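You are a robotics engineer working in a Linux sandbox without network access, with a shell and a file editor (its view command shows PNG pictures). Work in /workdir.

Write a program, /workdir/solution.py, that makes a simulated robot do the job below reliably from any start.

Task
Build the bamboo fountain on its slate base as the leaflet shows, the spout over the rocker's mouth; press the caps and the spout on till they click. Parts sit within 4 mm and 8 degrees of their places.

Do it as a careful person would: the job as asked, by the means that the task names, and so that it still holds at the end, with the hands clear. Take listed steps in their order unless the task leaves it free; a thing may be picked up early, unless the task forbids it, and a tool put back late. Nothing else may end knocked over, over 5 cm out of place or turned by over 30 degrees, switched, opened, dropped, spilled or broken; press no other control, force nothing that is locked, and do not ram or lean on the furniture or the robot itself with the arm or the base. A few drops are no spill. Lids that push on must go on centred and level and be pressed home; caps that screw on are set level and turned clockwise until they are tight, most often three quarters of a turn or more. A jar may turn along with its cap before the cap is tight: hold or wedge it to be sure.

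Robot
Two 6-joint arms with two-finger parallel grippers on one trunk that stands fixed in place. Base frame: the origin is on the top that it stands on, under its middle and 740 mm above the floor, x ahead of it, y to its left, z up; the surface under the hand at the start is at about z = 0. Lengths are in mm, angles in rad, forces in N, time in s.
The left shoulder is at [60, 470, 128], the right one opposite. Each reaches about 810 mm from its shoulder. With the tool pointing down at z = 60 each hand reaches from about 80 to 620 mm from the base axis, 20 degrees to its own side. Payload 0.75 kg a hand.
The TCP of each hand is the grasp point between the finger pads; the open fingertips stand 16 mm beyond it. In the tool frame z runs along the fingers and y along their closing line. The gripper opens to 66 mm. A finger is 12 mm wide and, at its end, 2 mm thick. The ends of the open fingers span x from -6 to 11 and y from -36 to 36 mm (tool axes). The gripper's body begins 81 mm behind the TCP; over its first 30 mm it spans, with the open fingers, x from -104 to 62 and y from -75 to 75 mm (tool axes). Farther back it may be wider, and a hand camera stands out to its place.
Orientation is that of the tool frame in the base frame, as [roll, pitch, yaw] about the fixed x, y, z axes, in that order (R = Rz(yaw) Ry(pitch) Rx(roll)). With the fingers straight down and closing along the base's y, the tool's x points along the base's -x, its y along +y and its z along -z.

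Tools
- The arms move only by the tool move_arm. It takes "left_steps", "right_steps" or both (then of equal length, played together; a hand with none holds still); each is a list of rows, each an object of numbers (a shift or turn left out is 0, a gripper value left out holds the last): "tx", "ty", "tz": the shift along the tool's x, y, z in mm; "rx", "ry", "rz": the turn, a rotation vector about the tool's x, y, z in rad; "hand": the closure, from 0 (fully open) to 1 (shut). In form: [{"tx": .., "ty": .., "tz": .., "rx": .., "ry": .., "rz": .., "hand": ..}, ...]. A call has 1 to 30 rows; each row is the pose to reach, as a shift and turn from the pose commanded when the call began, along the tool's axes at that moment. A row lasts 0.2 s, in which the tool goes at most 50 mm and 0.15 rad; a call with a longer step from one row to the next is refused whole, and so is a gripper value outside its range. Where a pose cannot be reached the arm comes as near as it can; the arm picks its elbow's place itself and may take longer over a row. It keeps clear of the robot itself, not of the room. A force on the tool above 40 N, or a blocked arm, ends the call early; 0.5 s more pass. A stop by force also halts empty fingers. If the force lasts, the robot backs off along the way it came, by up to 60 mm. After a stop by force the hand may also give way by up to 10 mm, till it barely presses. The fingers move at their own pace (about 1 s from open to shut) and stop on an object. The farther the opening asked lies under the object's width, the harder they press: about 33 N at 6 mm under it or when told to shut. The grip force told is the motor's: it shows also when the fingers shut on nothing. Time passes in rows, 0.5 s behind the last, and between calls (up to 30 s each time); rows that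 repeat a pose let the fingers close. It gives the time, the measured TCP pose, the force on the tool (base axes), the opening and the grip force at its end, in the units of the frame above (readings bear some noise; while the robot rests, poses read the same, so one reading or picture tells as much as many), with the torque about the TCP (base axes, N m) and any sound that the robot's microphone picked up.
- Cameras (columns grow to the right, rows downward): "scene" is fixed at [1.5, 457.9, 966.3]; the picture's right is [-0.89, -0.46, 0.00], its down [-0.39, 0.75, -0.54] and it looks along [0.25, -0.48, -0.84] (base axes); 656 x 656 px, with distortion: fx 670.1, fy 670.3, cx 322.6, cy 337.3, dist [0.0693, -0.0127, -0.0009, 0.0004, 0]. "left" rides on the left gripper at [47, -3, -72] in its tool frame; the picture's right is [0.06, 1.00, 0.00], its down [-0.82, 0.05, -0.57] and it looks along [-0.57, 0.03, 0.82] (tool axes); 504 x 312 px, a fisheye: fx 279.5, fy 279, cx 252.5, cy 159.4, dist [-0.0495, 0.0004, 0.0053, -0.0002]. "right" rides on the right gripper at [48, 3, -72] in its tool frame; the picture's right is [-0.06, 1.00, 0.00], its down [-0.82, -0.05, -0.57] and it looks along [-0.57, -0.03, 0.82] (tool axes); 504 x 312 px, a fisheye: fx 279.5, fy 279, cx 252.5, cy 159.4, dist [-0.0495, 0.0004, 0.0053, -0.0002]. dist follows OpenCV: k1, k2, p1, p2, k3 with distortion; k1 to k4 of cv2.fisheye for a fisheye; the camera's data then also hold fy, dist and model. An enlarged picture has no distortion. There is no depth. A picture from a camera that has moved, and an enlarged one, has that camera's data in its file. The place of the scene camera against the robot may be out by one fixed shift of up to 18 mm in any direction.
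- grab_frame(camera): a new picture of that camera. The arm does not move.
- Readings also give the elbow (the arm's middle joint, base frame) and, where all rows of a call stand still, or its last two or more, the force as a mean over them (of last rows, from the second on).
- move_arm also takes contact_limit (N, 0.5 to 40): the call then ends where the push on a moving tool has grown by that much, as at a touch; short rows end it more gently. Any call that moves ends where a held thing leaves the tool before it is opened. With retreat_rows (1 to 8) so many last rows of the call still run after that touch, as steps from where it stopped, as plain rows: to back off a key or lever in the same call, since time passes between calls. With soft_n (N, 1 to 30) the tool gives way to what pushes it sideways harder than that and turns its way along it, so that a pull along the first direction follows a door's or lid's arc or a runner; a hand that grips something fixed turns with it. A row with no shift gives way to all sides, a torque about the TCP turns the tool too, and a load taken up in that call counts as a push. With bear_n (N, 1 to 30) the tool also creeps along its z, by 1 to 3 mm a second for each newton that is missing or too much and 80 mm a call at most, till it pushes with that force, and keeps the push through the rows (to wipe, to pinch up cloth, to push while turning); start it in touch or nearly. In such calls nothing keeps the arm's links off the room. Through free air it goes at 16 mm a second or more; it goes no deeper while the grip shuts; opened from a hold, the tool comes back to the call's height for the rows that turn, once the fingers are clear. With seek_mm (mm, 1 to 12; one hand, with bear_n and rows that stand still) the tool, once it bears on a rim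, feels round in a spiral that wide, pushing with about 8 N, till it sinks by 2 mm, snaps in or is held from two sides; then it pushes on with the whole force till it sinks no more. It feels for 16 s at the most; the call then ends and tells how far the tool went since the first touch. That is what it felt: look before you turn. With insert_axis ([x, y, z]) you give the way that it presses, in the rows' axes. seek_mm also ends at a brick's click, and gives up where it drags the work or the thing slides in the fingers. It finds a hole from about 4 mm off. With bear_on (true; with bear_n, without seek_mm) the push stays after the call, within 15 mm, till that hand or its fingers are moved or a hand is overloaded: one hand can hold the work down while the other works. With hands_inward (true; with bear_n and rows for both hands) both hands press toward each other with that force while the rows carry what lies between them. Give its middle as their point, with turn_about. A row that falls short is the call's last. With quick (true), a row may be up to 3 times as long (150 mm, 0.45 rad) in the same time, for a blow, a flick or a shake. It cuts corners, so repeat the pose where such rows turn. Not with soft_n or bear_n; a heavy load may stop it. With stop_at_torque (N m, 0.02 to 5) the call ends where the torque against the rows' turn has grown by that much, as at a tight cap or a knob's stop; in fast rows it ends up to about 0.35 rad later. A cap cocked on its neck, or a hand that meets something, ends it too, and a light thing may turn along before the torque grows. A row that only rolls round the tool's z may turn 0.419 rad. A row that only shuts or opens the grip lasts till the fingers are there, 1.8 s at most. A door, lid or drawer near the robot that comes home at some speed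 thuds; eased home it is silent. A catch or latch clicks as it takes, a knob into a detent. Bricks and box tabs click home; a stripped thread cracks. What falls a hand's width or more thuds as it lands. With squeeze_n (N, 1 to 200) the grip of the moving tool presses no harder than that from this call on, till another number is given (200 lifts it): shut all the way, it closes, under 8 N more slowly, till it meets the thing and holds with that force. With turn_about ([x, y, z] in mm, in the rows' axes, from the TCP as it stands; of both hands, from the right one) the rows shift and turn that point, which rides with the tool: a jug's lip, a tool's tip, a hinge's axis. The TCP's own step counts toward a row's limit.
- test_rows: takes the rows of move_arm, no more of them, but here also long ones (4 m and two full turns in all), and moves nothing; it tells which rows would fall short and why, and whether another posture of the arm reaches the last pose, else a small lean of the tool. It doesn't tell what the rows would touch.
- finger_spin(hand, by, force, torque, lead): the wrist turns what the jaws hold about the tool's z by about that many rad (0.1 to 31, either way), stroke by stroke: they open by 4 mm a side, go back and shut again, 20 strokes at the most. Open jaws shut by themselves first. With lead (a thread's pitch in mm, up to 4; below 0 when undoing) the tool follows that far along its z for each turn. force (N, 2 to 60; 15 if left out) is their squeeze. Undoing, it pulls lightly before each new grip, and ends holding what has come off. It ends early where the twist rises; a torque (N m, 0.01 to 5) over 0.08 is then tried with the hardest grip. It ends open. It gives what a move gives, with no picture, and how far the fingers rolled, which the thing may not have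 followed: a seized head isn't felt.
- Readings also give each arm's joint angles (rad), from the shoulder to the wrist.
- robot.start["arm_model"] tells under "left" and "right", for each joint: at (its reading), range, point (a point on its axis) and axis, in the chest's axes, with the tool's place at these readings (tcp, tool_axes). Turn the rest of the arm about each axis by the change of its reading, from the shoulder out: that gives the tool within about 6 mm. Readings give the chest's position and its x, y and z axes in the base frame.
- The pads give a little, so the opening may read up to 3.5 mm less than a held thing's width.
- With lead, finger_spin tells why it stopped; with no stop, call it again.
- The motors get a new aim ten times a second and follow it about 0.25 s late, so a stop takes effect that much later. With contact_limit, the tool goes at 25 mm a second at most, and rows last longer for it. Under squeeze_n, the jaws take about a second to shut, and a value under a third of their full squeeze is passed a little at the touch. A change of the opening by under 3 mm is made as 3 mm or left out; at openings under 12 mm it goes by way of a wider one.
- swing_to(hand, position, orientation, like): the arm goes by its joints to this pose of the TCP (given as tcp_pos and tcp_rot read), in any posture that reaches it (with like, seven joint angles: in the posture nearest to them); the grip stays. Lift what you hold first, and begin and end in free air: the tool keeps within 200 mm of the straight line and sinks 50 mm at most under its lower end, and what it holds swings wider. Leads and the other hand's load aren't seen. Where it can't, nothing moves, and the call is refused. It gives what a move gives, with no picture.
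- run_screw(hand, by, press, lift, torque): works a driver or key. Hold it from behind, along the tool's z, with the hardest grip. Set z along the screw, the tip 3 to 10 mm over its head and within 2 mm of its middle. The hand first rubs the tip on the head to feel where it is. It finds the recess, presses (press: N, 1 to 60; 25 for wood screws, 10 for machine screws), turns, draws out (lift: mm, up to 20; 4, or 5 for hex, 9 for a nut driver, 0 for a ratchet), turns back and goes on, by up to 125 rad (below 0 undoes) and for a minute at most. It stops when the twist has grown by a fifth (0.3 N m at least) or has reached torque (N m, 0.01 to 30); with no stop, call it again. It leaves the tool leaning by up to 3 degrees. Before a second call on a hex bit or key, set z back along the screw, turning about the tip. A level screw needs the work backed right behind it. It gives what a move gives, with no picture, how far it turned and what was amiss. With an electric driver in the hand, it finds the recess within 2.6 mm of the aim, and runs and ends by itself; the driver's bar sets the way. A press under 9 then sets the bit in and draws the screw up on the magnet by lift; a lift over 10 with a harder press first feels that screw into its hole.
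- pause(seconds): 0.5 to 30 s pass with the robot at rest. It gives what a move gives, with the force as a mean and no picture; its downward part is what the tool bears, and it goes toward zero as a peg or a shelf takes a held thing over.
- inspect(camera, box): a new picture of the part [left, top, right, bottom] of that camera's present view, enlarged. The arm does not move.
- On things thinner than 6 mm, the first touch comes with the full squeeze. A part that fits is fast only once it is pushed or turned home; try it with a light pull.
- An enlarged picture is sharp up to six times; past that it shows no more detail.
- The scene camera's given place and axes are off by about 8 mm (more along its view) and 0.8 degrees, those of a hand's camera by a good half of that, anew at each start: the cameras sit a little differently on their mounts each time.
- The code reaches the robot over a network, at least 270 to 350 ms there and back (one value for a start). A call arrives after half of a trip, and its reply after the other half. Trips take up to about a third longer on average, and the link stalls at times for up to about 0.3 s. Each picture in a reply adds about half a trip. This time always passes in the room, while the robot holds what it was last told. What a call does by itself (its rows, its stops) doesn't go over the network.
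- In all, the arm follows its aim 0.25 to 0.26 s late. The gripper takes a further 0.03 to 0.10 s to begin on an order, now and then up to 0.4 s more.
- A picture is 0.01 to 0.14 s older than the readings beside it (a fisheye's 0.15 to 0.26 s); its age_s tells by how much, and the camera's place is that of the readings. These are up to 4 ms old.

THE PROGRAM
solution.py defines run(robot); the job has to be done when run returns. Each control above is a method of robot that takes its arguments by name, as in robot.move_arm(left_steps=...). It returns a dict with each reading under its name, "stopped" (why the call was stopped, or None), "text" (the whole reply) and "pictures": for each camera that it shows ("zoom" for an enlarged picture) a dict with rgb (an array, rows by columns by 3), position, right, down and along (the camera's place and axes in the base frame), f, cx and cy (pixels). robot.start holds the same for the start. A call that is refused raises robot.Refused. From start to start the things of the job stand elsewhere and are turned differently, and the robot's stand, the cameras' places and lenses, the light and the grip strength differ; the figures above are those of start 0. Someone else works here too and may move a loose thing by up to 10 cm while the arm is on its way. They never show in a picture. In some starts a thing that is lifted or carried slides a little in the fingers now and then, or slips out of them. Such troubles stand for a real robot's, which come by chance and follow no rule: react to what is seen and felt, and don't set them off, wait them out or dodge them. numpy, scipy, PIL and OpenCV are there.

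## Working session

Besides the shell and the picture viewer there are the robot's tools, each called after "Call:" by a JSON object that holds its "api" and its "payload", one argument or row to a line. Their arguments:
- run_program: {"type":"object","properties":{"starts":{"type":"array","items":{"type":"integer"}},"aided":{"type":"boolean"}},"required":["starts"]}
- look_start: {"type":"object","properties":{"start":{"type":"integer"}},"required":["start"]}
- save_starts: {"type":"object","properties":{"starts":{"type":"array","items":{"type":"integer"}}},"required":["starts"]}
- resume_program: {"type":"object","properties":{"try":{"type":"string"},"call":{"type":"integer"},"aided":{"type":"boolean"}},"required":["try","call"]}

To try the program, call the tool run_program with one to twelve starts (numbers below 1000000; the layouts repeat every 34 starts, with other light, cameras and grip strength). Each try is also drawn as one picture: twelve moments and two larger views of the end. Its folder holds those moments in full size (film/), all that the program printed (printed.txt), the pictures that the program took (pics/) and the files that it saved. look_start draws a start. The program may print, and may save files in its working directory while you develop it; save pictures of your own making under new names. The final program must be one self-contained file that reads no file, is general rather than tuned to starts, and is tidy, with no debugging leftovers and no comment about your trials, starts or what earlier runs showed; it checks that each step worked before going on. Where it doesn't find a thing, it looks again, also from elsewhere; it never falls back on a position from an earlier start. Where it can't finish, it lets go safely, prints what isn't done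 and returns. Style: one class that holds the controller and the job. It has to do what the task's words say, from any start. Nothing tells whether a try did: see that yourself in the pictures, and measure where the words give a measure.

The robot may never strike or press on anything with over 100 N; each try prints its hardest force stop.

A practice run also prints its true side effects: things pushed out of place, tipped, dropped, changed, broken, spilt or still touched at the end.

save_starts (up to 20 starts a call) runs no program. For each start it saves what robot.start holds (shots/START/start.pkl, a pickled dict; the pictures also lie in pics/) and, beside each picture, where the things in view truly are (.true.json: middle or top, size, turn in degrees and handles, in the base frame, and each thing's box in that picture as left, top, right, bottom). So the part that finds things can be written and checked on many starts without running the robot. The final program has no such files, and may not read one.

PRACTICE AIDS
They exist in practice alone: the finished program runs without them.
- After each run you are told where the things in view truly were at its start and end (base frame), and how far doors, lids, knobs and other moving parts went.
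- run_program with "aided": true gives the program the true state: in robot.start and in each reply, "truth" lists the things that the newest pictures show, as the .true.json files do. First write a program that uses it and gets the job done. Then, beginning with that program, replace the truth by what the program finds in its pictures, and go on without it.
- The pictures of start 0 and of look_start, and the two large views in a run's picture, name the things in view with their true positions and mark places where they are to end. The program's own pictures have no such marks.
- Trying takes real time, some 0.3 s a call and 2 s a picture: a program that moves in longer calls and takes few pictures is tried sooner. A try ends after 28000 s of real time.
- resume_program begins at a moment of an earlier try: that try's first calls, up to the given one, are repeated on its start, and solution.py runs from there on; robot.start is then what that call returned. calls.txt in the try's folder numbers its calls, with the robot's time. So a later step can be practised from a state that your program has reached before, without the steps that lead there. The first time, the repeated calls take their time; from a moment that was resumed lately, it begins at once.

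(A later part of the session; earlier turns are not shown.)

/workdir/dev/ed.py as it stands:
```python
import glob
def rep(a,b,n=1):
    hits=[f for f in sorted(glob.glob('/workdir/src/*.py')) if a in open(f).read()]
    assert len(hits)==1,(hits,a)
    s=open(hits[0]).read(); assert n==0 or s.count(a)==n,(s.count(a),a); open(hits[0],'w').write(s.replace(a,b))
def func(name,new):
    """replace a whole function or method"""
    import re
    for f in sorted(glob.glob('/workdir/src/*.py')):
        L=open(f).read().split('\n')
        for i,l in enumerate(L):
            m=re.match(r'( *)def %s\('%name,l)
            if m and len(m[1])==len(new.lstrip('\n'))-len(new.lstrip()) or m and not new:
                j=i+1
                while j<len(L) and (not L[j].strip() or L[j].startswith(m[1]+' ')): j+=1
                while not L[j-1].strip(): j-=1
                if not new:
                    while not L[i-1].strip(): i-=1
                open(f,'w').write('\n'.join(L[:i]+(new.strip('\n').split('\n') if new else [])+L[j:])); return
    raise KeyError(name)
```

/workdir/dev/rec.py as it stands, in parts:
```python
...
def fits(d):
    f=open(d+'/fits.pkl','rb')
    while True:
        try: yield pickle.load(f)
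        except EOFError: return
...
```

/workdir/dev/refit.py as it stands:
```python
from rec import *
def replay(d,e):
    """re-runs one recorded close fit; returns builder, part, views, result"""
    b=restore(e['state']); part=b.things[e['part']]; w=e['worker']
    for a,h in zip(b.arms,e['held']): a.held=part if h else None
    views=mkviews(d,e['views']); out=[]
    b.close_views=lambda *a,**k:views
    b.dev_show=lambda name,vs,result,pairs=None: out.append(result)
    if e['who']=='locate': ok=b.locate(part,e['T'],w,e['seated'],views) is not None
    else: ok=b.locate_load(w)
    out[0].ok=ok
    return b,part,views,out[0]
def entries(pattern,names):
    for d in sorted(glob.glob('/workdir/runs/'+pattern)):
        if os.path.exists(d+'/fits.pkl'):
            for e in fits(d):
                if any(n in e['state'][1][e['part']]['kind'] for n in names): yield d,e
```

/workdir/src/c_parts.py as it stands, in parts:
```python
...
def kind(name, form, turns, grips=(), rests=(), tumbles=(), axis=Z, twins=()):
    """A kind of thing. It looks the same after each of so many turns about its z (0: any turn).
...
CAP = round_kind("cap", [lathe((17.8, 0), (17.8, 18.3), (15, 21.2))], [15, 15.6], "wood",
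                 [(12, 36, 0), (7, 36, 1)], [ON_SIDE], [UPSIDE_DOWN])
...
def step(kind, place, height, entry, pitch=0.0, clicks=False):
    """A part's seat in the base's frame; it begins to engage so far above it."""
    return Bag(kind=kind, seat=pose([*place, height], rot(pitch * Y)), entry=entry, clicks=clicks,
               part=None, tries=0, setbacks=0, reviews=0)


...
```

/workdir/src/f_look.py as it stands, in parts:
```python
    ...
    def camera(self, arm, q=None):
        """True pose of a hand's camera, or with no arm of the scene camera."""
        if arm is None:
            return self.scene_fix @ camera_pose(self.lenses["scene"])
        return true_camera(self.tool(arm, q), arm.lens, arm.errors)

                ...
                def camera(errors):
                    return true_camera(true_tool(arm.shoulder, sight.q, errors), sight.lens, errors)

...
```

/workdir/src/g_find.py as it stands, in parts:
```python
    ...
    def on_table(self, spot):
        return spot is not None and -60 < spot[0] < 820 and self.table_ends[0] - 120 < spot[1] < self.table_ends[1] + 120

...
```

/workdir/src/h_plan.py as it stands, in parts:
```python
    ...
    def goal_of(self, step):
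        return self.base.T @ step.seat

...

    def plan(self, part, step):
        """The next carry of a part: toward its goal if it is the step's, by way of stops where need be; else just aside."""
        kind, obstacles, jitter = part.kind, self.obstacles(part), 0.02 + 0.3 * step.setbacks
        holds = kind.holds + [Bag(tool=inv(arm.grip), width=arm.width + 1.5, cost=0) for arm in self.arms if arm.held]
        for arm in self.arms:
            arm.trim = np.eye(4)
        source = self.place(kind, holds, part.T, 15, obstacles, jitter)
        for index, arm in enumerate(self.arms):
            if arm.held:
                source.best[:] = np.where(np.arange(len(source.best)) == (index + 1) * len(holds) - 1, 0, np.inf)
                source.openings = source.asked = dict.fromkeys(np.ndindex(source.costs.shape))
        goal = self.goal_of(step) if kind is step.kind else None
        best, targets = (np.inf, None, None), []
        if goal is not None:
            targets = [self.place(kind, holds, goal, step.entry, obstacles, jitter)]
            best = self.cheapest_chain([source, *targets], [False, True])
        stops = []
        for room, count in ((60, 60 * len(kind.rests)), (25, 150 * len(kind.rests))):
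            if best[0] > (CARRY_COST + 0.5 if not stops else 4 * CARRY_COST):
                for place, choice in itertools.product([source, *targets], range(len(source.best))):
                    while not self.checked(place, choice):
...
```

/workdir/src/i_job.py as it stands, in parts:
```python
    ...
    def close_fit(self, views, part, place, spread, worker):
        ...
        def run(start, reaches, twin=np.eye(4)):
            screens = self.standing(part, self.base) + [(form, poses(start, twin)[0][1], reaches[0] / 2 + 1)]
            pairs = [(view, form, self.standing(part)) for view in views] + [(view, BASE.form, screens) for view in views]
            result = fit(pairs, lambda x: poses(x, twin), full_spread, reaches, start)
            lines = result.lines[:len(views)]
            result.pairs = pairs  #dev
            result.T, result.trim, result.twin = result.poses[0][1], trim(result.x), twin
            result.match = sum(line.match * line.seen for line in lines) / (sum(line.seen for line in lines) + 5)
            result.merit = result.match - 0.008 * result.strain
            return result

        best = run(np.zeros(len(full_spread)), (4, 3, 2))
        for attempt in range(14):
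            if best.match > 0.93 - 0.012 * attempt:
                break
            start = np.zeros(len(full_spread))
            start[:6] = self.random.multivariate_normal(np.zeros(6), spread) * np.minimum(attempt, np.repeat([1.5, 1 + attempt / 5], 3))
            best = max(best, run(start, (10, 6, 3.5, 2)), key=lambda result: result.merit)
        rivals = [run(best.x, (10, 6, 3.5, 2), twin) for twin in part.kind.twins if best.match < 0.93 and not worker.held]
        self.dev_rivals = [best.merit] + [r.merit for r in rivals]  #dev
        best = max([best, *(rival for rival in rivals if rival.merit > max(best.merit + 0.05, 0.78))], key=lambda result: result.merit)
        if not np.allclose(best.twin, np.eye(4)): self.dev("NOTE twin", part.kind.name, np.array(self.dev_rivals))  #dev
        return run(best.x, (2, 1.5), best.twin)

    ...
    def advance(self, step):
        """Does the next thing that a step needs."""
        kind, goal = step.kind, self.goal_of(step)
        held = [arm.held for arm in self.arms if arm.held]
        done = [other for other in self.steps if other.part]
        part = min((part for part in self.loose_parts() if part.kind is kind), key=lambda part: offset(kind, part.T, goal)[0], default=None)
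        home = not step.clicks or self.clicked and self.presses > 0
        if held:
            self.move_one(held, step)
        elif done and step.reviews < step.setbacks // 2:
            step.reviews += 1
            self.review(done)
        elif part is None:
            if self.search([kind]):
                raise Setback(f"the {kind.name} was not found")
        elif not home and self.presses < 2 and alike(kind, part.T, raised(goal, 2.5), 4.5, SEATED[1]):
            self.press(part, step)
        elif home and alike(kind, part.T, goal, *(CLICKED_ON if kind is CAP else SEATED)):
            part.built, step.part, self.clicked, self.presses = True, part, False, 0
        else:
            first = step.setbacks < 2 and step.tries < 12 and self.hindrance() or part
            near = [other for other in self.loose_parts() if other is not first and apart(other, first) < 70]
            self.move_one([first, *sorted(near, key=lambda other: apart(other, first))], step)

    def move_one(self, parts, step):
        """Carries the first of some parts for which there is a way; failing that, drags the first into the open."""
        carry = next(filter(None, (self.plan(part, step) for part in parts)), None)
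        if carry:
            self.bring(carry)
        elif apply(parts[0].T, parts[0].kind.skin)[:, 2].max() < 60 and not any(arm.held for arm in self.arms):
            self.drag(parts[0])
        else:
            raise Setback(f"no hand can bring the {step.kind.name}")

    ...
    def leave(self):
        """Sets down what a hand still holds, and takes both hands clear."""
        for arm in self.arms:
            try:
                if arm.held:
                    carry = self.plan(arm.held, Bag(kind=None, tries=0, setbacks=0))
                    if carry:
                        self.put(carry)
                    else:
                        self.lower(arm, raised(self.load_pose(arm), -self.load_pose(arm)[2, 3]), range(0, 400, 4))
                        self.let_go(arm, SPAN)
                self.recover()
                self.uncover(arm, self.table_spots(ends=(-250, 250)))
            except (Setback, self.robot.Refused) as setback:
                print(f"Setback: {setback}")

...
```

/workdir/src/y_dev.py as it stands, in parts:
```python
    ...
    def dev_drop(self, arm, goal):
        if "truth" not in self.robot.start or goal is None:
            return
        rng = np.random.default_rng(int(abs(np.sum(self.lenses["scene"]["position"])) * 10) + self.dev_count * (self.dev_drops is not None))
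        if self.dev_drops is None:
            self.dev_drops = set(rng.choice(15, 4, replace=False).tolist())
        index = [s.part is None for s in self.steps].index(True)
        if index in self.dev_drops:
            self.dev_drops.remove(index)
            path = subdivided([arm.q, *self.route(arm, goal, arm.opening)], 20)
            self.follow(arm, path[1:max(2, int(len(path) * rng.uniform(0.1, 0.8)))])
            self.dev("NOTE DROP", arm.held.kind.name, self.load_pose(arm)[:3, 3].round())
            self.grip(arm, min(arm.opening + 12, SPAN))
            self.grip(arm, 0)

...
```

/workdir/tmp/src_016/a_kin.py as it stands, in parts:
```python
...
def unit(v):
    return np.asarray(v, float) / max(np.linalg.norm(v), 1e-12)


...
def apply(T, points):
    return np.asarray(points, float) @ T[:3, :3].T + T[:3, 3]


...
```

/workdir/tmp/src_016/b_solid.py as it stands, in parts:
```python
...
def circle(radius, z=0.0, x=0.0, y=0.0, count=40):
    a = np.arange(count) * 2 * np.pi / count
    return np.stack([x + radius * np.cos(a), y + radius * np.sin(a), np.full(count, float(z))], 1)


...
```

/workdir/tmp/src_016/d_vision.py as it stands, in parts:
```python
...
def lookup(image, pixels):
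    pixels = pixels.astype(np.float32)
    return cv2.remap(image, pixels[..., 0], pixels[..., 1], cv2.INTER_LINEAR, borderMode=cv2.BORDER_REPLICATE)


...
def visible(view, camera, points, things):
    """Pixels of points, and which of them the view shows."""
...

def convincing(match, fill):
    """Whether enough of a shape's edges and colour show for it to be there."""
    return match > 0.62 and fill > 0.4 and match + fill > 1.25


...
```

View /workdir/tmp/a.png

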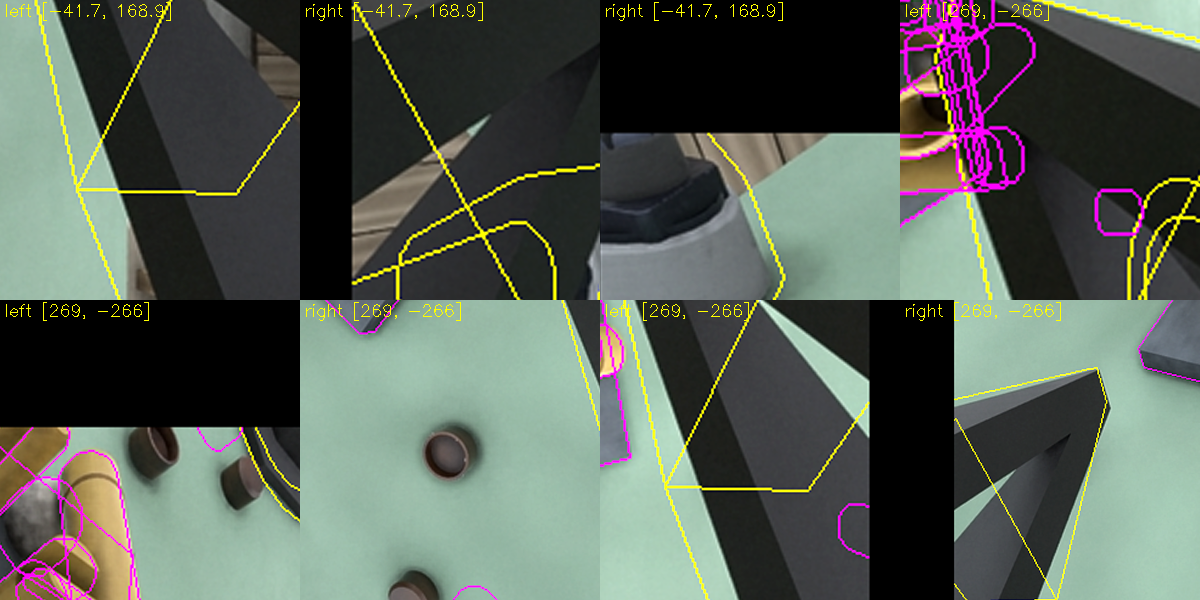

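```bash
cd /workdir/dev && cat > e35.py <<'EOF'
from ed import *
rep('''def convincing(match, fill):''','''def socket_evidence(view, camera, T):
    """How well a view bears out which end of a cap faces it; the open end is dark just inside its rim."""
    facing = unit(camera[:3, 3] - T[:3, 3]) @ T[:3, 2]
    end = 2 * CAP.form.half[2] * (facing > 0)
    (inner, shown), (rim, _) = (visible(view, camera, apply(T, circle(radius, end)), ()) for radius in (14, 16.7))
    if abs(facing) < 0.25 or shown.mean() < 0.6:
        return 0.0
    inside, outside = lookup(view.tones, np.array([inner[shown], rim[shown]]))[..., 0] + 1e-4
    return np.sign(facing) * np.clip(np.log(np.median(inside / outside) / 0.38), -0.6, 0.6)


def convincing(match, fill):''')
rep('''            result.merit = result.match - 0.008 * result.strain
''','''            result.merit = result.match - 0.008 * result.strain
            if part.kind is CAP and not worker.held:
                result.merit += 0.1 * sum(socket_evidence(view, *pair) for view, pair in zip(views, result.poses))
''')
rep('''for twin in part.kind.twins if best.match < 0.93 and not worker.held]''','''for twin in part.kind.twins if best.merit < 0.92 and not worker.held]''')
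rep('''-60 < spot[0] < 820''','''-10 < spot[0] < 820''')
rep('''    def plan(self, part, step):
        """The next carry of a part: toward its goal if it is the step's, by way of stops where need be; else just aside."""''','''    def plan(self, part, step, aside=False):
        """The next carry of a part: toward its goal if it is the step's, by way of stops where need be; else just aside."""''')
rep('''        goal = self.goal_of(step) if kind is step.kind else None
''','''        goal = self.goal_of(step) if kind is step.kind and not aside else None
''')
rep('''self.plan(arm.held, Bag(kind=None, tries=0, setbacks=0))''','''self.plan(arm.held, self.steps[0], aside=True)''')
rep('''            self.move_one(held, step)
''','''            self.move_one(held, step, aside=step.setbacks % 2 == 0)
''')
rep('''    def move_one(self, parts, step):''','''    def move_one(self, parts, step, aside=False):''')
rep('''(self.plan(part, step) for part in parts)''','''(self.plan(part, step, aside) for part in parts)''')
EOF
python e35.py; cat > t20.py <<'EOF'
from refit import *
for d in sorted(glob.glob('/workdir/runs/01[68]_*')):
    out=[]
    for e in fits(d):
        if e['who']=='locate' and e['state'][1][e['part']]['kind']=='cap':
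            b,part,views,r=replay(d,e)
            ev=sum(socket_evidence(v,*p) for v,p in zip(views,r.poses))
            out.append('%d%s:%+.0f%s(%.1f)'%(e['n'],'s'*int(e['seated']),r.T[2,2],'' if r.ok else '!',ev)+('TWIN' if not np.allclose(r.twin,np.eye(4)) else ''))
    print(d[-11:],' '.join(out),flush=True)
EOF
OMP_NUM_THREADS=1 timeout 570 python t20.py
```

```text
016_start34 
016_start36 100:+1(1.8) 104s:+1(1.6) 105s:+1(0.9) 106s:+1(0.9) 107:+1(1.8) 112s:+1(1.3) 113s:+1(0.6) 114s:+1(0.6) 138s:+1(1.4) 139s:+1(1.8)
016_start37 91:+1(1.8) 95s:+1(0.9) 96s:+1(0.6) 97s:+1(0.6) 98:+1(1.2) 102s:+1(1.6) 103s:+1(1.6) 104s:+1(1.6) 128s:+1(1.7) 129s:+1(1.8)
016_start38 93:+1(1.1) 97s:+1(1.2) 98s:+1(1.0) 99s:+1(0.9) 100:+1(1.0) 104s:+1(1.2) 105s:+1(0.3) 106s:+1(0.4) 130s:+1(1.3) 131s:+1(1.1)
016_start40 
016_start42 92:+1(1.0) 96s:+1(1.0) 97s:+1(1.0) 98s:+1(1.1) 99:+1(1.2) 103s:+1(0.3) 104s:+1(0.3) 105s:+1(0.3) 129s:+1(1.8) 130s:+1(1.3)
016_start46 94:+1(1.3) 98s:+1(1.1) 99s:+1(1.1) 100s:+1(1.2) 101:+1(1.6) 105s:+1(1.2) 106s:+1(0.8) 107s:+1(0.8) 131s:+1(0.8) 132s:+1(1.0)
016_start48 
016_start49 95:+1(1.1) 99s:+1(1.8) 100s:+1(1.2) 101s:+1(1.2) 102:+1(1.2) 107s:+1(1.2) 108s:+1(1.1) 109s:+1(1.1) 137s:+1(1.8) 138s:+1(1.3)
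016_start50 93:+1(1.2) 97s:+1(0.9) 98s:+1(0.9) 99s:+1(0.8) 100:+1(1.8) 104s:+1(1.8) 105s:+1(1.5) 106s:+1(1.5) 130s:+1(1.8) 131s:+1(1.8)
018_start34 113:+1(1.4) 118s:+1(1.2) 119s:+1(1.2) 120s:+1(1.2) 121:+1(1.8) 122:+1(1.8) 128s:+1(1.2) 129s:+1(1.2) 130s:+1(1.2) 150s:+1(1.1) 151s:+1(0.8)
018_start40 108:+1(1.1) 111:+1!(0.6) 113:+1(0.6) 117s:+1(1.2) 118s:+1(1.2) 119s:+1(1.2) 120:+1!(1.2) 124:-1(0.8)TWIN
018_start48 118:+1(1.6) 120:-1(1.1)TWIN 122:-1(1.5)TWIN 129:-1(1.6)TWIN 143:-1(1.2) 146:-0(0.1) 147:-0(0.9) 151s:+1(1.8) 152s:+1(0.8) 153s:+1(0.8) 154:+1(1.8) 158s:+1(1.2) 159s:+1(1.3) 160s:+1(1.3) 184s:+1(1.7) 185s:+1(1.7)
018_start69 103:+1(1.8) 109s:+1(1.8) 110s:+1(1.0) 111s:+1(1.0) 112:+1(1.2) 116s:+1(1.8) 117s:+1(1.1) 118s:+1(1.1) 144s:+1(1.7) 145s:+1(1.8)
018_start70 107:+1(1.7) 111s:+1(1.8) 112s:+1(0.8) 113s:+1(0.7) 114:+1(1.2) 118s:+1(1.5) 119s:+1(0.9) 120s:+1(0.9) 142s:+1(1.5) 143s:+1(1.1)
018_start71 105:+1(1.8) 109s:+1(1.8) 110s:+1(0.4) 111s:+1(0.3) 112:+1(1.8) 116s:+1(1.8) 117s:+1(1.8) 118s:+1(1.8) 142s:+1(1.5) 143s:+1(1.7)
018_start76 97:+1(0.6) 101s:+1(1.1) 102s:+1(1.2) 103s:+1(1.2) 104:+1(0.6) 106:-1(0.6)TWIN
018_start77 106:+1(1.8) 111s:+1(1.8) 112s:+1(1.2) 113s:+1(1.2) 114:+1(1.8) 118s:+1(1.2) 119s:+1(1.2) 120s:+1(1.2) 144s:+1(1.7) 145s:+1(1.5)
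018_start78 109:+1(1.1) 113s:+1(1.2) 114s:+1(1.0) 115s:+1(1.0) 116:+1(0.9) 120s:+1(0.8) 121s:+1(0.6) 122s:+1(0.7) 150s:+1(1.5) 151s:+1(1.2)
018_start79 
```

```bash
cd /workdir && sed -i 's/set(rng.choice(15, 4, replace=False).tolist())/set(rng.choice([1, 2, 3, 4, 7, 8, 10, 11, 12, 13, 14], 4, replace=False).tolist())/; s/rng.uniform(0.1, 0.8)/rng.uniform(0.2, 0.9)/' src/y_dev.py && python build.py && cp -r src tmp/src_019 && cd dev && OMP_NUM_THREADS=1 python mock.py 0 2
```

```text
2237 lines
0 ok 21s 1 (0.4, 'collar', 'lower/sink/follow') short cane left [120. 289.  6.] cost 4.77
1 ok 22s 0 (-0.5, 'rail', 'lower/sink/follow') post left [199. -49. 14.] cost 5.34
```

Call:
{"api": "run_program", "payload": {
  "starts": [72,73,75,80,81,83,84,85,86,87],
  "aided": true
}}

```text
start 72: the program ran to its end; ended at 3824 s after 1722 calls; force stops 0; side effects: none; picture: runs/019_start72/film.png
truly, at the start (base frame, mm): catch bowl middle [350.0, -255.0, 15.0], turned 118.0 degrees; knocking stone middle [212.0, -101.0, 18.0], turned 81.0 degrees; forked post middle [486.0, 4.0, 14.0], turned -130.0 degrees; forked post middle [425.0, 308.0, 14.0], turned 52.0 degrees; bamboo rocker middle [525.0, -295.0, 15.0], turned 173.0 degrees; bamboo column middle [367.0, -164.0, 50.0], turned 39.0 degrees; corded collar middle [171.0, 129.0, 7.0], turned 4.0 degrees; short cane middle [219.0, 163.0, 33.0], turned 60.0 degrees; medium cane middle [301.0, 399.0, 48.0], turned -101.0 degrees; long cane middle [292.0, 354.0, 57.0], turned -101.0 degrees; longest cane middle [310.0, 444.0, 66.0], turned -101.0 degrees; fence rail middle [509.0, 351.0, 6.0], turned -42.0 degrees; post cap middle [100.0, -271.0, 11.0], turned 129.0 degrees; post cap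 middle [261.0, -225.0, 11.0], turned 82.0 degrees; bamboo spout middle [123.0, 217.0, 12.0], turned 128.0 degrees; slate base middle [357.0, 30.0, 80.0], turned -90.0 degrees
truly, at the end (base frame, mm): catch bowl middle [350.0, 109.0, 30.0], turned -75.0 degrees; knocking stone middle [350.0, -72.0, 33.0], turned 61.0 degrees; forked post middle [314.0, 25.0, 59.0], turned 90.0 degrees; forked post middle [386.0, 25.0, 59.0], turned 90.0 degrees; bamboo rocker middle [350.0, 13.0, 90.0], turned -90.0 degrees; bamboo column middle [406.0, 96.0, 72.0], turned -30.0 degrees; corded collar middle [406.0, 95.0, 129.0], turned 32.0 degrees; short cane middle [412.0, -88.0, 39.0], turned 6.0 degrees; medium cane middle [412.0, -62.0, 48.0], turned 35.0 degrees; long cane middle [412.0, -36.0, 57.0], turned 75.0 degrees; longest cane middle [412.0, -10.0, 66.0], turned -118.0 degrees; fence rail middle [413.0, -50.0, 53.0], turned -90.0 degrees; post cap middle [314.0, 25.0, 113.0], turned -127.0 degrees; post cap middle [386.0, 25.0, 113.0], turned -39.0 degrees; bamboo spout middle [386.0, 96.0, 157.0], turned -90.0 degrees; bamboo holder middle [331.0, 370.0, 11.0], turned -101.0 degrees
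Setback: the medium cane slipped out of the fingers
Setback: the long cane slipped out of the fingers
Setback: the longest cane slipped out of the fingers
Setback: the bowl slipped out of the fingers
The fountain is built.

start 73: the program ran to its end; ended at 1907 s after 963 calls; force stops 0; side effects: none; picture: runs/019_start73/film.png
truly, at the start (base frame, mm): catch bowl middle [356.0, -143.0, 15.0], turned 7.0 degrees; knocking stone middle [58.0, -302.0, 18.0], turned 133.0 degrees; forked post middle [482.0, 110.0, 14.0], turned -157.0 degrees; forked post middle [424.0, 530.0, 14.0], turned 72.0 degrees; bamboo rocker middle [487.0, -200.0, 15.0], turned -108.0 degrees; bamboo column middle [58.0, -216.0, 50.0], turned -69.0 degrees; corded collar middle [150.0, 88.0, 7.0], turned -57.0 degrees; short cane middle [236.0, 148.0, 33.0], turned 156.0 degrees; medium cane middle [310.0, 355.0, 48.0], turned -74.0 degrees; long cane middle [322.0, 310.0, 57.0], turned -74.0 degrees; longest cane middle [297.0, 399.0, 66.0], turned -74.0 degrees; fence rail middle [111.0, 344.0, 6.0], turned 178.0 degrees; post cap middle [349.0, -237.0, 11.0], turned 160.0 degrees; post cap middle [389.0, -402.0, 11.0], turned -114.0 degrees; bamboo spout middle [474.0, 279.0, 12.0], turned -99.0 degrees; slate base middle [357.0, 80.0, 80.0], turned -90.0 degrees
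truly, at the end (base frame, mm): catch bowl middle [351.0, 157.0, 30.0], turned 5.0 degrees; knocking stone middle [350.0, -23.0, 33.0], turned 144.0 degrees; forked post middle [387.0, 75.0, 59.0], turned 90.0 degrees; forked post middle [314.0, 75.0, 59.0], turned 90.0 degrees; bamboo rocker middle [351.0, 62.0, 90.0], turned -90.0 degrees; bamboo column middle [407.0, 146.0, 72.0], turned -46.0 degrees; corded collar middle [406.0, 145.0, 129.0], turned 12.0 degrees; short cane middle [412.0, -38.0, 39.0], turned 166.0 degrees; medium cane middle [412.0, -12.0, 48.0], turned -48.0 degrees; long cane middle [412.0, 14.0, 57.0], turned 138.0 degrees; longest cane middle [412.0, 40.0, 66.0], turned -117.0 degrees; fence rail middle [411.0, 1.0, 53.0], turned 90.0 degrees; post cap middle [387.0, 75.0, 113.0], turned 66.0 degrees; post cap middle [314.0, 75.0, 113.0], turned -49.0 degrees; bamboo spout middle [387.0, 144.0, 157.0], turned -84.0 degrees; bamboo holder middle [350.0, 342.0, 11.0], turned -74.0 degrees
Setback: the long cane slipped out of the fingers
Setback: the stone slipped out of the fingers
Setback: the rocker slipped out of the fingers
Setback: the cap slipped out of the fingers
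The fountain is built.

start 75: the program ran to its end; ended at 2208 s after 1160 calls; force stops 0; side effects: none; picture: runs/019_start75/film.png
truly, at the start (base frame, mm): catch bowl middle [117.0, -104.0, 15.0], turned 11.0 degrees; knocking stone middle [306.0, -407.0, 18.0], turned 51.0 degrees; forked post middle [360.0, 114.0, 36.0], turned 1.0 degrees; forked post middle [499.0, 160.0, 14.0], turned -153.0 degrees; bamboo rocker middle [483.0, -308.0, 15.0], turned -92.0 degrees; bamboo column middle [401.0, -352.0, 50.0], turned 93.0 degrees; corded collar middle [291.0, -236.0, 7.0], turned -89.0 degrees; short cane middle [215.0, 85.0, 33.0], turned -176.0 degrees; medium cane middle [285.0, 293.0, 48.0], turned -90.0 degrees; long cane middle [285.0, 247.0, 57.0], turned -90.0 degrees; longest cane middle [285.0, 339.0, 66.0], turned -90.0 degrees; fence rail middle [146.0, 313.0, 6.0], turned 97.0 degrees; post cap middle [366.0, -302.0, 11.0], turned -177.0 degrees; post cap middle [172.0, -278.0, 11.0], turned 139.0 degrees; bamboo spout middle [399.0, 472.0, 12.0], turned 138.0 degrees; slate base middle [357.0, -20.0, 80.0], turned -90.0 degrees
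truly, at the end (base frame, mm): catch bowl middle [351.0, 59.0, 30.0], turned -48.0 degrees; knocking stone middle [351.0, -122.0, 33.0], turned 100.0 degrees; forked post middle [314.0, -25.0, 59.0], turned 91.0 degrees; forked post middle [387.0, -25.0, 59.0], turned 90.0 degrees; bamboo rocker middle [351.0, -37.0, 90.0], turned -90.0 degrees; bamboo column middle [407.0, 47.0, 72.0], turned 26.0 degrees; corded collar middle [407.0, 46.0, 129.0], turned -36.0 degrees; short cane middle [412.0, -138.0, 39.0], turned 134.0 degrees; medium cane middle [412.0, -112.0, 48.0], turned -165.0 degrees; long cane middle [412.0, -86.0, 57.0], turned -100.0 degrees; longest cane middle [412.0, -60.0, 66.0], turned -86.0 degrees; fence rail middle [413.0, -99.0, 53.0], turned -90.0 degrees; post cap middle [387.0, -25.0, 113.0], turned -97.0 degrees; post cap middle [314.0, -25.0, 113.0], turned 121.0 degrees; bamboo spout middle [386.0, 46.0, 157.0], turned -91.0 degrees; bamboo holder middle [320.0, 270.0, 11.0], turned -90.0 degrees
Setback: the rail slipped out of the fingers
Setback: the stone slipped out of the fingers
Setback: the post slipped out of the fingers
Setback: the rocker slipped out of the fingers
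The fountain is built.

start 80: the program ran to its end; ended at 2016 s after 1087 calls; force stops 0; side effects: none; picture: runs/019_start80/film.png
truly, at the start (base frame, mm): catch bowl middle [387.0, -412.0, 15.0], turned -21.0 degrees; knocking stone middle [520.0, -374.0, 18.0], turned -73.0 degrees; forked post middle [433.0, 344.0, 14.0], turned 177.0 degrees; forked post middle [198.0, 90.0, 14.0], turned -45.0 degrees; bamboo rocker middle [460.0, -208.0, 15.0], turned -90.0 degrees; bamboo column middle [289.0, -185.0, 50.0], turned 17.0 degrees; corded collar middle [209.0, -64.0, 7.0], turned 175.0 degrees; short cane middle [253.0, -105.0, 33.0], turned -13.0 degrees; medium cane middle [281.0, 405.0, 48.0], turned -89.0 degrees; long cane middle [282.0, 359.0, 57.0], turned -89.0 degrees; longest cane middle [280.0, 451.0, 66.0], turned -89.0 degrees; fence rail middle [74.0, 328.0, 6.0], turned -172.0 degrees; post cap middle [141.0, -40.0, 11.0], turned -155.0 degrees; post cap middle [222.0, -216.0, 11.0], turned -69.0 degrees; bamboo spout middle [513.0, 352.0, 12.0], turned 8.0 degrees; slate base middle [357.0, 80.0, 80.0], turned -90.0 degrees
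truly, at the end (base frame, mm): catch bowl middle [351.0, 157.0, 30.0], turned -127.0 degrees; knocking stone middle [351.0, -22.0, 33.0], turned -40.0 degrees; forked post middle [315.0, 75.0, 59.0], turned 90.0 degrees; forked post middle [387.0, 75.0, 59.0], turned 90.0 degrees; bamboo rocker middle [351.0, 62.0, 90.0], turned -90.0 degrees; bamboo column middle [406.0, 145.0, 72.0], turned 20.0 degrees; corded collar middle [406.0, 146.0, 129.0], turned -129.0 degrees; short cane middle [412.0, -38.0, 39.0], turned -45.0 degrees; medium cane middle [412.0, -12.0, 48.0], turned -69.0 degrees; long cane middle [412.0, 14.0, 57.0], turned -105.0 degrees; longest cane middle [412.0, 40.0, 66.0], turned -141.0 degrees; fence rail middle [413.0, 1.0, 53.0], turned -90.0 degrees; post cap middle [387.0, 75.0, 113.0], turned -120.0 degrees; post cap middle [315.0, 75.0, 113.0], turned -98.0 degrees; bamboo spout middle [386.0, 145.0, 157.0], turned -89.0 degrees; bamboo holder middle [317.0, 383.0, 11.0], turned -89.0 degrees
Setback: the stone slipped out of the fingers
Setback: the bowl slipped out of the fingers
Setback: the rocker slipped out of the fingers
Setback: the spout slipped out of the fingers
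The fountain is built.

start 81: the program ran to its end; ended at 2064 s after 1089 calls; force stops 0; side effects: none; picture: runs/019_start81/film.png
truly, at the start (base frame, mm): catch bowl middle [495.0, -35.0, 15.0], turned 93.0 degrees; knocking stone middle [438.0, -339.0, 18.0], turned 176.0 degrees; forked post middle [520.0, 312.0, 14.0], turned 148.0 degrees; forked post middle [515.0, 127.0, 14.0], turned 20.0 degrees; bamboo rocker middle [479.0, -204.0, 15.0], turned 10.0 degrees; bamboo column middle [318.0, -247.0, 50.0], turned 105.0 degrees; corded collar middle [228.0, 39.0, 7.0], turned -7.0 degrees; short cane middle [144.0, 161.0, 33.0], turned -78.0 degrees; medium cane middle [261.0, 482.0, 48.0], turned -94.0 degrees; long cane middle [258.0, 436.0, 57.0], turned -94.0 degrees; longest cane middle [265.0, 528.0, 66.0], turned -94.0 degrees; fence rail middle [585.0, 509.0, 6.0], turned -86.0 degrees; post cap middle [221.0, -137.0, 11.0], turned 25.0 degrees; post cap middle [311.0, -332.0, 11.0], turned 109.0 degrees; bamboo spout middle [499.0, 394.0, 12.0], turned 94.0 degrees; slate base middle [357.0, 130.0, 80.0], turned -90.0 degrees
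truly, at the end (base frame, mm): catch bowl middle [350.0, 207.0, 30.0], turned -139.0 degrees; knocking stone middle [350.0, 28.0, 33.0], turned 10.0 degrees; forked post middle [386.0, 125.0, 59.0], turned 90.0 degrees; forked post middle [315.0, 125.0, 59.0], turned 90.0 degrees; bamboo rocker middle [351.0, 113.0, 90.0], turned -91.0 degrees; bamboo column middle [406.0, 195.0, 72.0], turned 49.0 degrees; corded collar middle [406.0, 196.0, 129.0], turned -42.0 degrees; short cane middle [413.0, 11.0, 39.0], turned -75.0 degrees; medium cane middle [413.0, 38.0, 48.0], turned -39.0 degrees; long cane middle [412.0, 63.0, 57.0], turned -73.0 degrees; longest cane middle [413.0, 90.0, 66.0], turned -173.0 degrees; fence rail middle [413.0, 51.0, 53.0], turned -90.0 degrees; post cap middle [386.0, 125.0, 113.0], turned -134.0 degrees; post cap middle [315.0, 125.0, 113.0], turned -109.0 degrees; bamboo spout middle [386.0, 196.0, 157.0], turned -90.0 degrees; bamboo holder middle [295.0, 457.0, 11.0], turned -94.0 degrees
Setback: the medium cane slipped out of the fingers
Setback: the rail slipped out of the fingers
Setback: the stone slipped out of the fingers
Setback: the cap slipped out of the fingers
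The fountain is built.

start 83: the program ran to its end; ended at 3910 s after 1838 calls; force stops 0; side effects: bam cap on the floor; picture: runs/019_start83/film.png
truly, at the start (base frame, mm): catch bowl middle [442.0, -92.0, 15.0], turned -79.0 degrees; knocking stone middle [199.0, -411.0, 18.0], turned -51.0 degrees; forked post middle [103.0, 180.0, 14.0], turned -52.0 degrees; forked post middle [273.0, 482.0, 52.0], turned -130.0 degrees; bamboo rocker middle [379.0, -246.0, 15.0], turned 95.0 degrees; bamboo column middle [58.0, -313.0, 50.0], turned -48.0 degrees; corded collar middle [425.0, -401.0, 7.0], turned -25.0 degrees; short cane middle [466.0, 307.0, 33.0], turned -143.0 degrees; medium cane middle [211.0, 340.0, 48.0], turned -88.0 degrees; long cane middle [212.0, 294.0, 57.0], turned -88.0 degrees; longest cane middle [209.0, 386.0, 66.0], turned -88.0 degrees; fence rail middle [358.0, 399.0, 6.0], turned -103.0 degrees; post cap middle [300.0, -385.0, 11.0], turned -97.0 degrees; post cap middle [214.0, -162.0, 11.0], turned -101.0 degrees; bamboo spout middle [374.0, 239.0, 12.0], turned -139.0 degrees; slate base middle [307.0, 30.0, 80.0], turned -90.0 degrees
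truly, at the end (base frame, mm): catch bowl middle [300.0, 109.0, 30.0], turned -123.0 degrees; knocking stone middle [299.0, -73.0, 33.0], turned 92.0 degrees; forked post middle [475.0, 141.0, 15.0], turned 164.0 degrees; forked post middle [264.0, 25.0, 59.0], turned 90.0 degrees; bamboo rocker middle [493.0, -390.0, 15.0], turned 69.0 degrees; bamboo column middle [357.0, 97.0, 72.0], turned 163.0 degrees; corded collar middle [357.0, 96.0, 129.0], turned -79.0 degrees; short cane middle [363.0, -88.0, 39.0], turned 140.0 degrees; medium cane middle [363.0, -62.0, 48.0], turned -75.0 degrees; long cane middle [362.0, -36.0, 57.0], turned 166.0 degrees; longest cane middle [362.0, -10.0, 66.0], turned -117.0 degrees; fence rail middle [364.0, -48.0, 53.0], turned -90.0 degrees; post cap middle [476.0, 194.0, 18.0], turned -4.0 degrees; bamboo spout middle [505.0, 435.0, 12.0], turned -112.0 degrees; bamboo holder middle [246.0, 318.0, 11.0], turned -88.0 degrees; slate base middle [307.0, 30.0, 80.0], turned -90.0 degrees
Setback: the fingers missed the short cane
Setback: the fingers missed the short cane
Setback: the long cane slipped out of the fingers
Setback: the rocker slipped out of the fingers
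Setback: the cap slipped out of the fingers
Setback: the cap has shifted in the fingers
Setback: the cap has shifted in the fingers
Setback: the cap has shifted in the fingers
Setback: the left arm stopped: stopped in row 10 (left hand): the held thing left the tool; the commanded pose is now the measured one
Setback: no free way for the left arm
Setback: the right arm stopped: stopped in row 4 (right hand): the held thing left the tool; the commanded pose is now the measured one
Setback: the right arm stopped: stopped in row 3 (right hand): the held thing left the tool; the commanded pose is now the measured one
Not in place: post, rocker, cap, cap, spout

start 84: the program ran to its end; ended at 1832 s after 1009 calls; force stops 0; side effects: none; picture: runs/019_start84/film.png
truly, at the start (base frame, mm): catch bowl middle [231.0, -350.0, 15.0], turned 93.0 degrees; knocking stone middle [284.0, -232.0, 18.0], turned 9.0 degrees; forked post middle [107.0, 62.0, 14.0], turned -77.0 degrees; forked post middle [88.0, 226.0, 14.0], turned -75.0 degrees; bamboo rocker middle [390.0, -240.0, 15.0], turned -97.0 degrees; bamboo column middle [305.0, -410.0, 50.0], turned 180.0 degrees; corded collar middle [205.0, -161.0, 7.0], turned 154.0 degrees; short cane middle [437.0, 459.0, 33.0], turned -62.0 degrees; medium cane middle [248.0, 309.0, 48.0], turned -78.0 degrees; long cane middle [258.0, 264.0, 57.0], turned -78.0 degrees; longest cane middle [238.0, 354.0, 66.0], turned -78.0 degrees; fence rail middle [437.0, 255.0, 6.0], turned -131.0 degrees; post cap middle [142.0, -95.0, 11.0], turned -59.0 degrees; post cap middle [156.0, -362.0, 11.0], turned 143.0 degrees; bamboo spout middle [459.0, 91.0, 12.0], turned 135.0 degrees; slate base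 middle [307.0, 30.0, 80.0], turned -90.0 degrees
truly, at the end (base frame, mm): catch bowl middle [300.0, 108.0, 30.0], turned -76.0 degrees; knocking stone middle [301.0, -74.0, 33.0], turned -4.0 degrees; forked post middle [264.0, 25.0, 59.0], turned 90.0 degrees; forked post middle [336.0, 25.0, 59.0], turned 89.0 degrees; bamboo rocker middle [301.0, 13.0, 90.0], turned -90.0 degrees; bamboo column middle [356.0, 95.0, 72.0], turned -49.0 degrees; corded collar middle [356.0, 95.0, 129.0], turned -166.0 degrees; short cane middle [362.0, -88.0, 39.0], turned -90.0 degrees; medium cane middle [362.0, -62.0, 48.0], turned -60.0 degrees; long cane middle [362.0, -37.0, 57.0], turned -73.0 degrees; longest cane middle [362.0, -10.0, 66.0], turned -74.0 degrees; fence rail middle [361.0, -49.0, 53.0], turned -90.0 degrees; post cap middle [335.0, 25.0, 114.0], turned 112.0 degrees; post cap middle [264.0, 25.0, 113.0], turned -35.0 degrees; bamboo spout middle [336.0, 95.0, 157.0], turned -88.0 degrees; bamboo holder middle [286.0, 294.0, 11.0], turned -78.0 degrees
Setback: the longest cane slipped out of the fingers
Setback: the bowl slipped out of the fingers
Setback: the cap slipped out of the fingers
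Setback: the cap slipped out of the fingers
The fountain is built.

start 85: the program ran to its end; ended at 2575 s after 1387 calls; force stops 1, the hardest at 46 N; side effects: none; picture: runs/019_start85/film.png
truly, at the start (base frame, mm): catch bowl middle [420.0, -292.0, 15.0], turned -4.0 degrees; knocking stone middle [193.0, -220.0, 18.0], turned 51.0 degrees; forked post middle [525.0, 215.0, 14.0], turned -144.0 degrees; forked post middle [459.0, 444.0, 14.0], turned 4.0 degrees; bamboo rocker middle [445.0, -442.0, 15.0], turned 179.0 degrees; bamboo column middle [71.0, -285.0, 50.0], turned -91.0 degrees; corded collar middle [167.0, -379.0, 7.0], turned -68.0 degrees; short cane middle [172.0, 24.0, 33.0], turned -80.0 degrees; medium cane middle [182.0, 274.0, 48.0], turned -102.0 degrees; long cane middle [172.0, 229.0, 57.0], turned -102.0 degrees; longest cane middle [192.0, 319.0, 66.0], turned -102.0 degrees; fence rail middle [325.0, 468.0, 6.0], turned 140.0 degrees; post cap middle [293.0, -319.0, 11.0], turned 54.0 degrees; post cap middle [184.0, -147.0, 11.0], turned -140.0 degrees; bamboo spout middle [485.0, -109.0, 12.0], turned -16.0 degrees; slate base middle [357.0, -20.0, 80.0], turned -90.0 degrees
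truly, at the end (base frame, mm): catch bowl middle [349.0, 58.0, 30.0], turned -59.0 degrees; knocking stone middle [351.0, -122.0, 33.0], turned 125.0 degrees; forked post middle [386.0, -25.0, 59.0], turned 90.0 degrees; forked post middle [314.0, -25.0, 59.0], turned 90.0 degrees; bamboo rocker middle [350.0, -37.0, 90.0], turned -90.0 degrees; bamboo column middle [407.0, 46.0, 72.0], turned 135.0 degrees; corded collar middle [405.0, 46.0, 129.0], turned -173.0 degrees; short cane middle [412.0, -138.0, 39.0], turned -130.0 degrees; medium cane middle [412.0, -112.0, 48.0], turned -91.0 degrees; long cane middle [413.0, -86.0, 57.0], turned -47.0 degrees; longest cane middle [412.0, -60.0, 66.0], turned 163.0 degrees; fence rail middle [412.0, -99.0, 53.0], turned 90.0 degrees; post cap middle [314.0, -25.0, 113.0], turned 49.0 degrees; post cap middle [386.0, -25.0, 113.0], turned -102.0 degrees; bamboo spout middle [386.0, 46.0, 157.0], turned -91.0 degrees; bamboo holder middle [211.0, 244.0, 11.0], turned -102.0 degrees
Setback: the medium cane slipped out of the fingers
Setback: the longest cane slipped out of the fingers
Setback: the fingers missed the rail
Setback: the stone slipped out of the fingers
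Setback: the right arm stopped: stopped in row 4 (right hand): the force on the tool passed its limit at 46 N (the readings are from after the stop); the commanded pose is now the measured one
Setback: the stone has shifted in the fingers
Setback: the right arm stopped: stopped in row 30 (right hand): the held thing left the tool; the commanded pose is now the measured one
Setback: the bowl slipped out of the fingers
Setback: the right arm fell short
The fountain is built.

start 86: the program ran to its end; ended at 3290 s after 1412 calls; force stops 0; side effects: bam post on the floor; picture: runs/019_start86/film.png
truly, at the start (base frame, mm): catch bowl middle [276.0, -423.0, 15.0], turned -25.0 degrees; knocking stone middle [320.0, -280.0, 18.0], turned -143.0 degrees; forked post middle [271.0, 449.0, 14.0], turned 82.0 degrees; forked post middle [506.0, 264.0, 14.0], turned 117.0 degrees; bamboo rocker middle [439.0, -340.0, 15.0], turned -90.0 degrees; bamboo column middle [158.0, -339.0, 50.0], turned 38.0 degrees; corded collar middle [179.0, 55.0, 7.0], turned -132.0 degrees; short cane middle [146.0, -9.0, 33.0], turned -16.0 degrees; medium cane middle [199.0, 328.0, 48.0], turned -82.0 degrees; long cane middle [205.0, 282.0, 57.0], turned -82.0 degrees; longest cane middle [193.0, 374.0, 66.0], turned -82.0 degrees; fence rail middle [377.0, 250.0, 6.0], turned 117.0 degrees; post cap middle [125.0, -88.0, 11.0], turned 86.0 degrees; post cap middle [199.0, -164.0, 11.0], turned 35.0 degrees; bamboo spout middle [497.0, 355.0, 12.0], turned 86.0 degrees; slate base middle [307.0, 30.0, 80.0], turned -90.0 degrees
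truly, at the end (base frame, mm): catch bowl middle [300.0, 109.0, 30.0], turned 157.0 degrees; knocking stone middle [300.0, -71.0, 33.0], turned -148.0 degrees; forked post middle [152.0, 691.0, -726.0], turned -122.0 degrees; forked post middle [336.0, 24.0, 59.0], turned 89.0 degrees; bamboo rocker middle [439.0, -340.0, 15.0], turned -90.0 degrees; bamboo column middle [356.0, 96.0, 72.0], turned -158.0 degrees; corded collar middle [357.0, 95.0, 129.0], turned 163.0 degrees; short cane middle [362.0, -88.0, 39.0], turned -4.0 degrees; medium cane middle [362.0, -62.0, 48.0], turned -74.0 degrees; long cane middle [362.0, -36.0, 57.0], turned -106.0 degrees; longest cane middle [362.0, -10.0, 66.0], turned 146.0 degrees; fence rail middle [363.0, -50.0, 53.0], turned 90.0 degrees; post cap middle [125.0, -88.0, 11.0], turned 86.0 degrees; post cap middle [199.0, -164.0, 11.0], turned 35.0 degrees; bamboo spout middle [499.0, 353.0, 12.0], turned 84.0 degrees; bamboo holder middle [237.0, 310.0, 11.0], turned -82.0 degrees
Setback: the longest cane slipped out of the fingers
Setback: the fingers missed the rail
Setback: the rail slipped out of the fingers
Setback: the post slipped out of the fingers
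Setback: no free way for the left arm
Setback: the post was not found
Setback: the post was not found
Setback: no free way for the right arm
Setback: the post was not found
Setback: no free way for the left arm
Setback: the post was not found
Setback: the post was not found
Setback: the post was not found
Not in place: post, rocker, cap, cap, spout

start 87: the program ran to its end; ended at 3029 s after 1550 calls; force stops 4, the hardest at 53 N; side effects: none; picture: runs/019_start87/film.png
truly, at the start (base frame, mm): catch bowl middle [267.0, -296.0, 15.0], turned -102.0 degrees; knocking stone middle [376.0, -102.0, 18.0], turned 163.0 degrees; forked post middle [399.0, 462.0, 14.0], turned 99.0 degrees; forked post middle [177.0, 212.0, 52.0], turned -100.0 degrees; bamboo rocker middle [464.0, -258.0, 15.0], turned -88.0 degrees; bamboo column middle [94.0, -346.0, 50.0], turned 43.0 degrees; corded collar middle [227.0, -407.0, 7.0], turned -136.0 degrees; short cane middle [502.0, 287.0, 33.0], turned 116.0 degrees; medium cane middle [235.0, 393.0, 48.0], turned -90.0 degrees; long cane middle [235.0, 347.0, 57.0], turned -90.0 degrees; longest cane middle [241.0, 433.0, 66.0], turned -90.0 degrees; fence rail middle [102.0, 338.0, 6.0], turned 15.0 degrees; post cap middle [150.0, -20.0, 11.0], turned -85.0 degrees; post cap middle [34.0, -91.0, 11.0], turned 168.0 degrees; bamboo spout middle [394.0, 311.0, 12.0], turned -179.0 degrees; slate base middle [307.0, 80.0, 80.0], turned -90.0 degrees
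truly, at the end (base frame, mm): catch bowl middle [301.0, 159.0, 30.0], turned 85.0 degrees; knocking stone middle [301.0, -24.0, 33.0], turned 112.0 degrees; forked post middle [264.0, 75.0, 59.0], turned 89.0 degrees; forked post middle [337.0, 74.0, 59.0], turned -90.0 degrees; bamboo rocker middle [300.0, 62.0, 90.0], turned -91.0 degrees; bamboo column middle [356.0, 147.0, 72.0], turned -170.0 degrees; corded collar middle [356.0, 146.0, 129.0], turned 148.0 degrees; short cane middle [362.0, -38.0, 39.0], turned 63.0 degrees; medium cane middle [363.0, -12.0, 48.0], turned 132.0 degrees; long cane middle [362.0, 13.0, 57.0], turned -104.0 degrees; longest cane middle [362.0, 40.0, 66.0], turned -107.0 degrees; fence rail middle [363.0, 1.0, 53.0], turned 90.0 degrees; post cap middle [336.0, 74.0, 114.0], turned -92.0 degrees; post cap middle [264.0, 75.0, 113.0], turned 68.0 degrees; bamboo spout middle [336.0, 146.0, 157.0], turned -90.0 degrees; bamboo holder middle [270.0, 370.0, 11.0], turned -90.0 degrees
Setback: the medium cane slipped out of the fingers
Setback: the long cane slipped out of the fingers
Setback: the left arm stopped: stopped in row 8 (left hand): the force on the tool passed its limit at 40 N (the readings are from after the stop); the commanded pose is now the measured one
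Setback: the left arm stopped: stopped in row 5 (left hand): the force on the tool passed its limit at 48 N (the readings are from after the stop); the commanded pose is now the measured one
Setback: the left arm stopped: stopped in row 4 (left hand): the force on the tool passed its limit at 50 N (the readings are from after the stop); the commanded pose is now the measured one
Setback: the left arm stopped: stopped in row 5 (left hand): the force on the tool passed its limit at 53 N (the readings are from after the stop); the commanded pose is now the measured one
Setback: the stone slipped out of the fingers
Setback: the fingers missed the stone
Setback: the cap slipped out of the fingers
The fountain is built.
```

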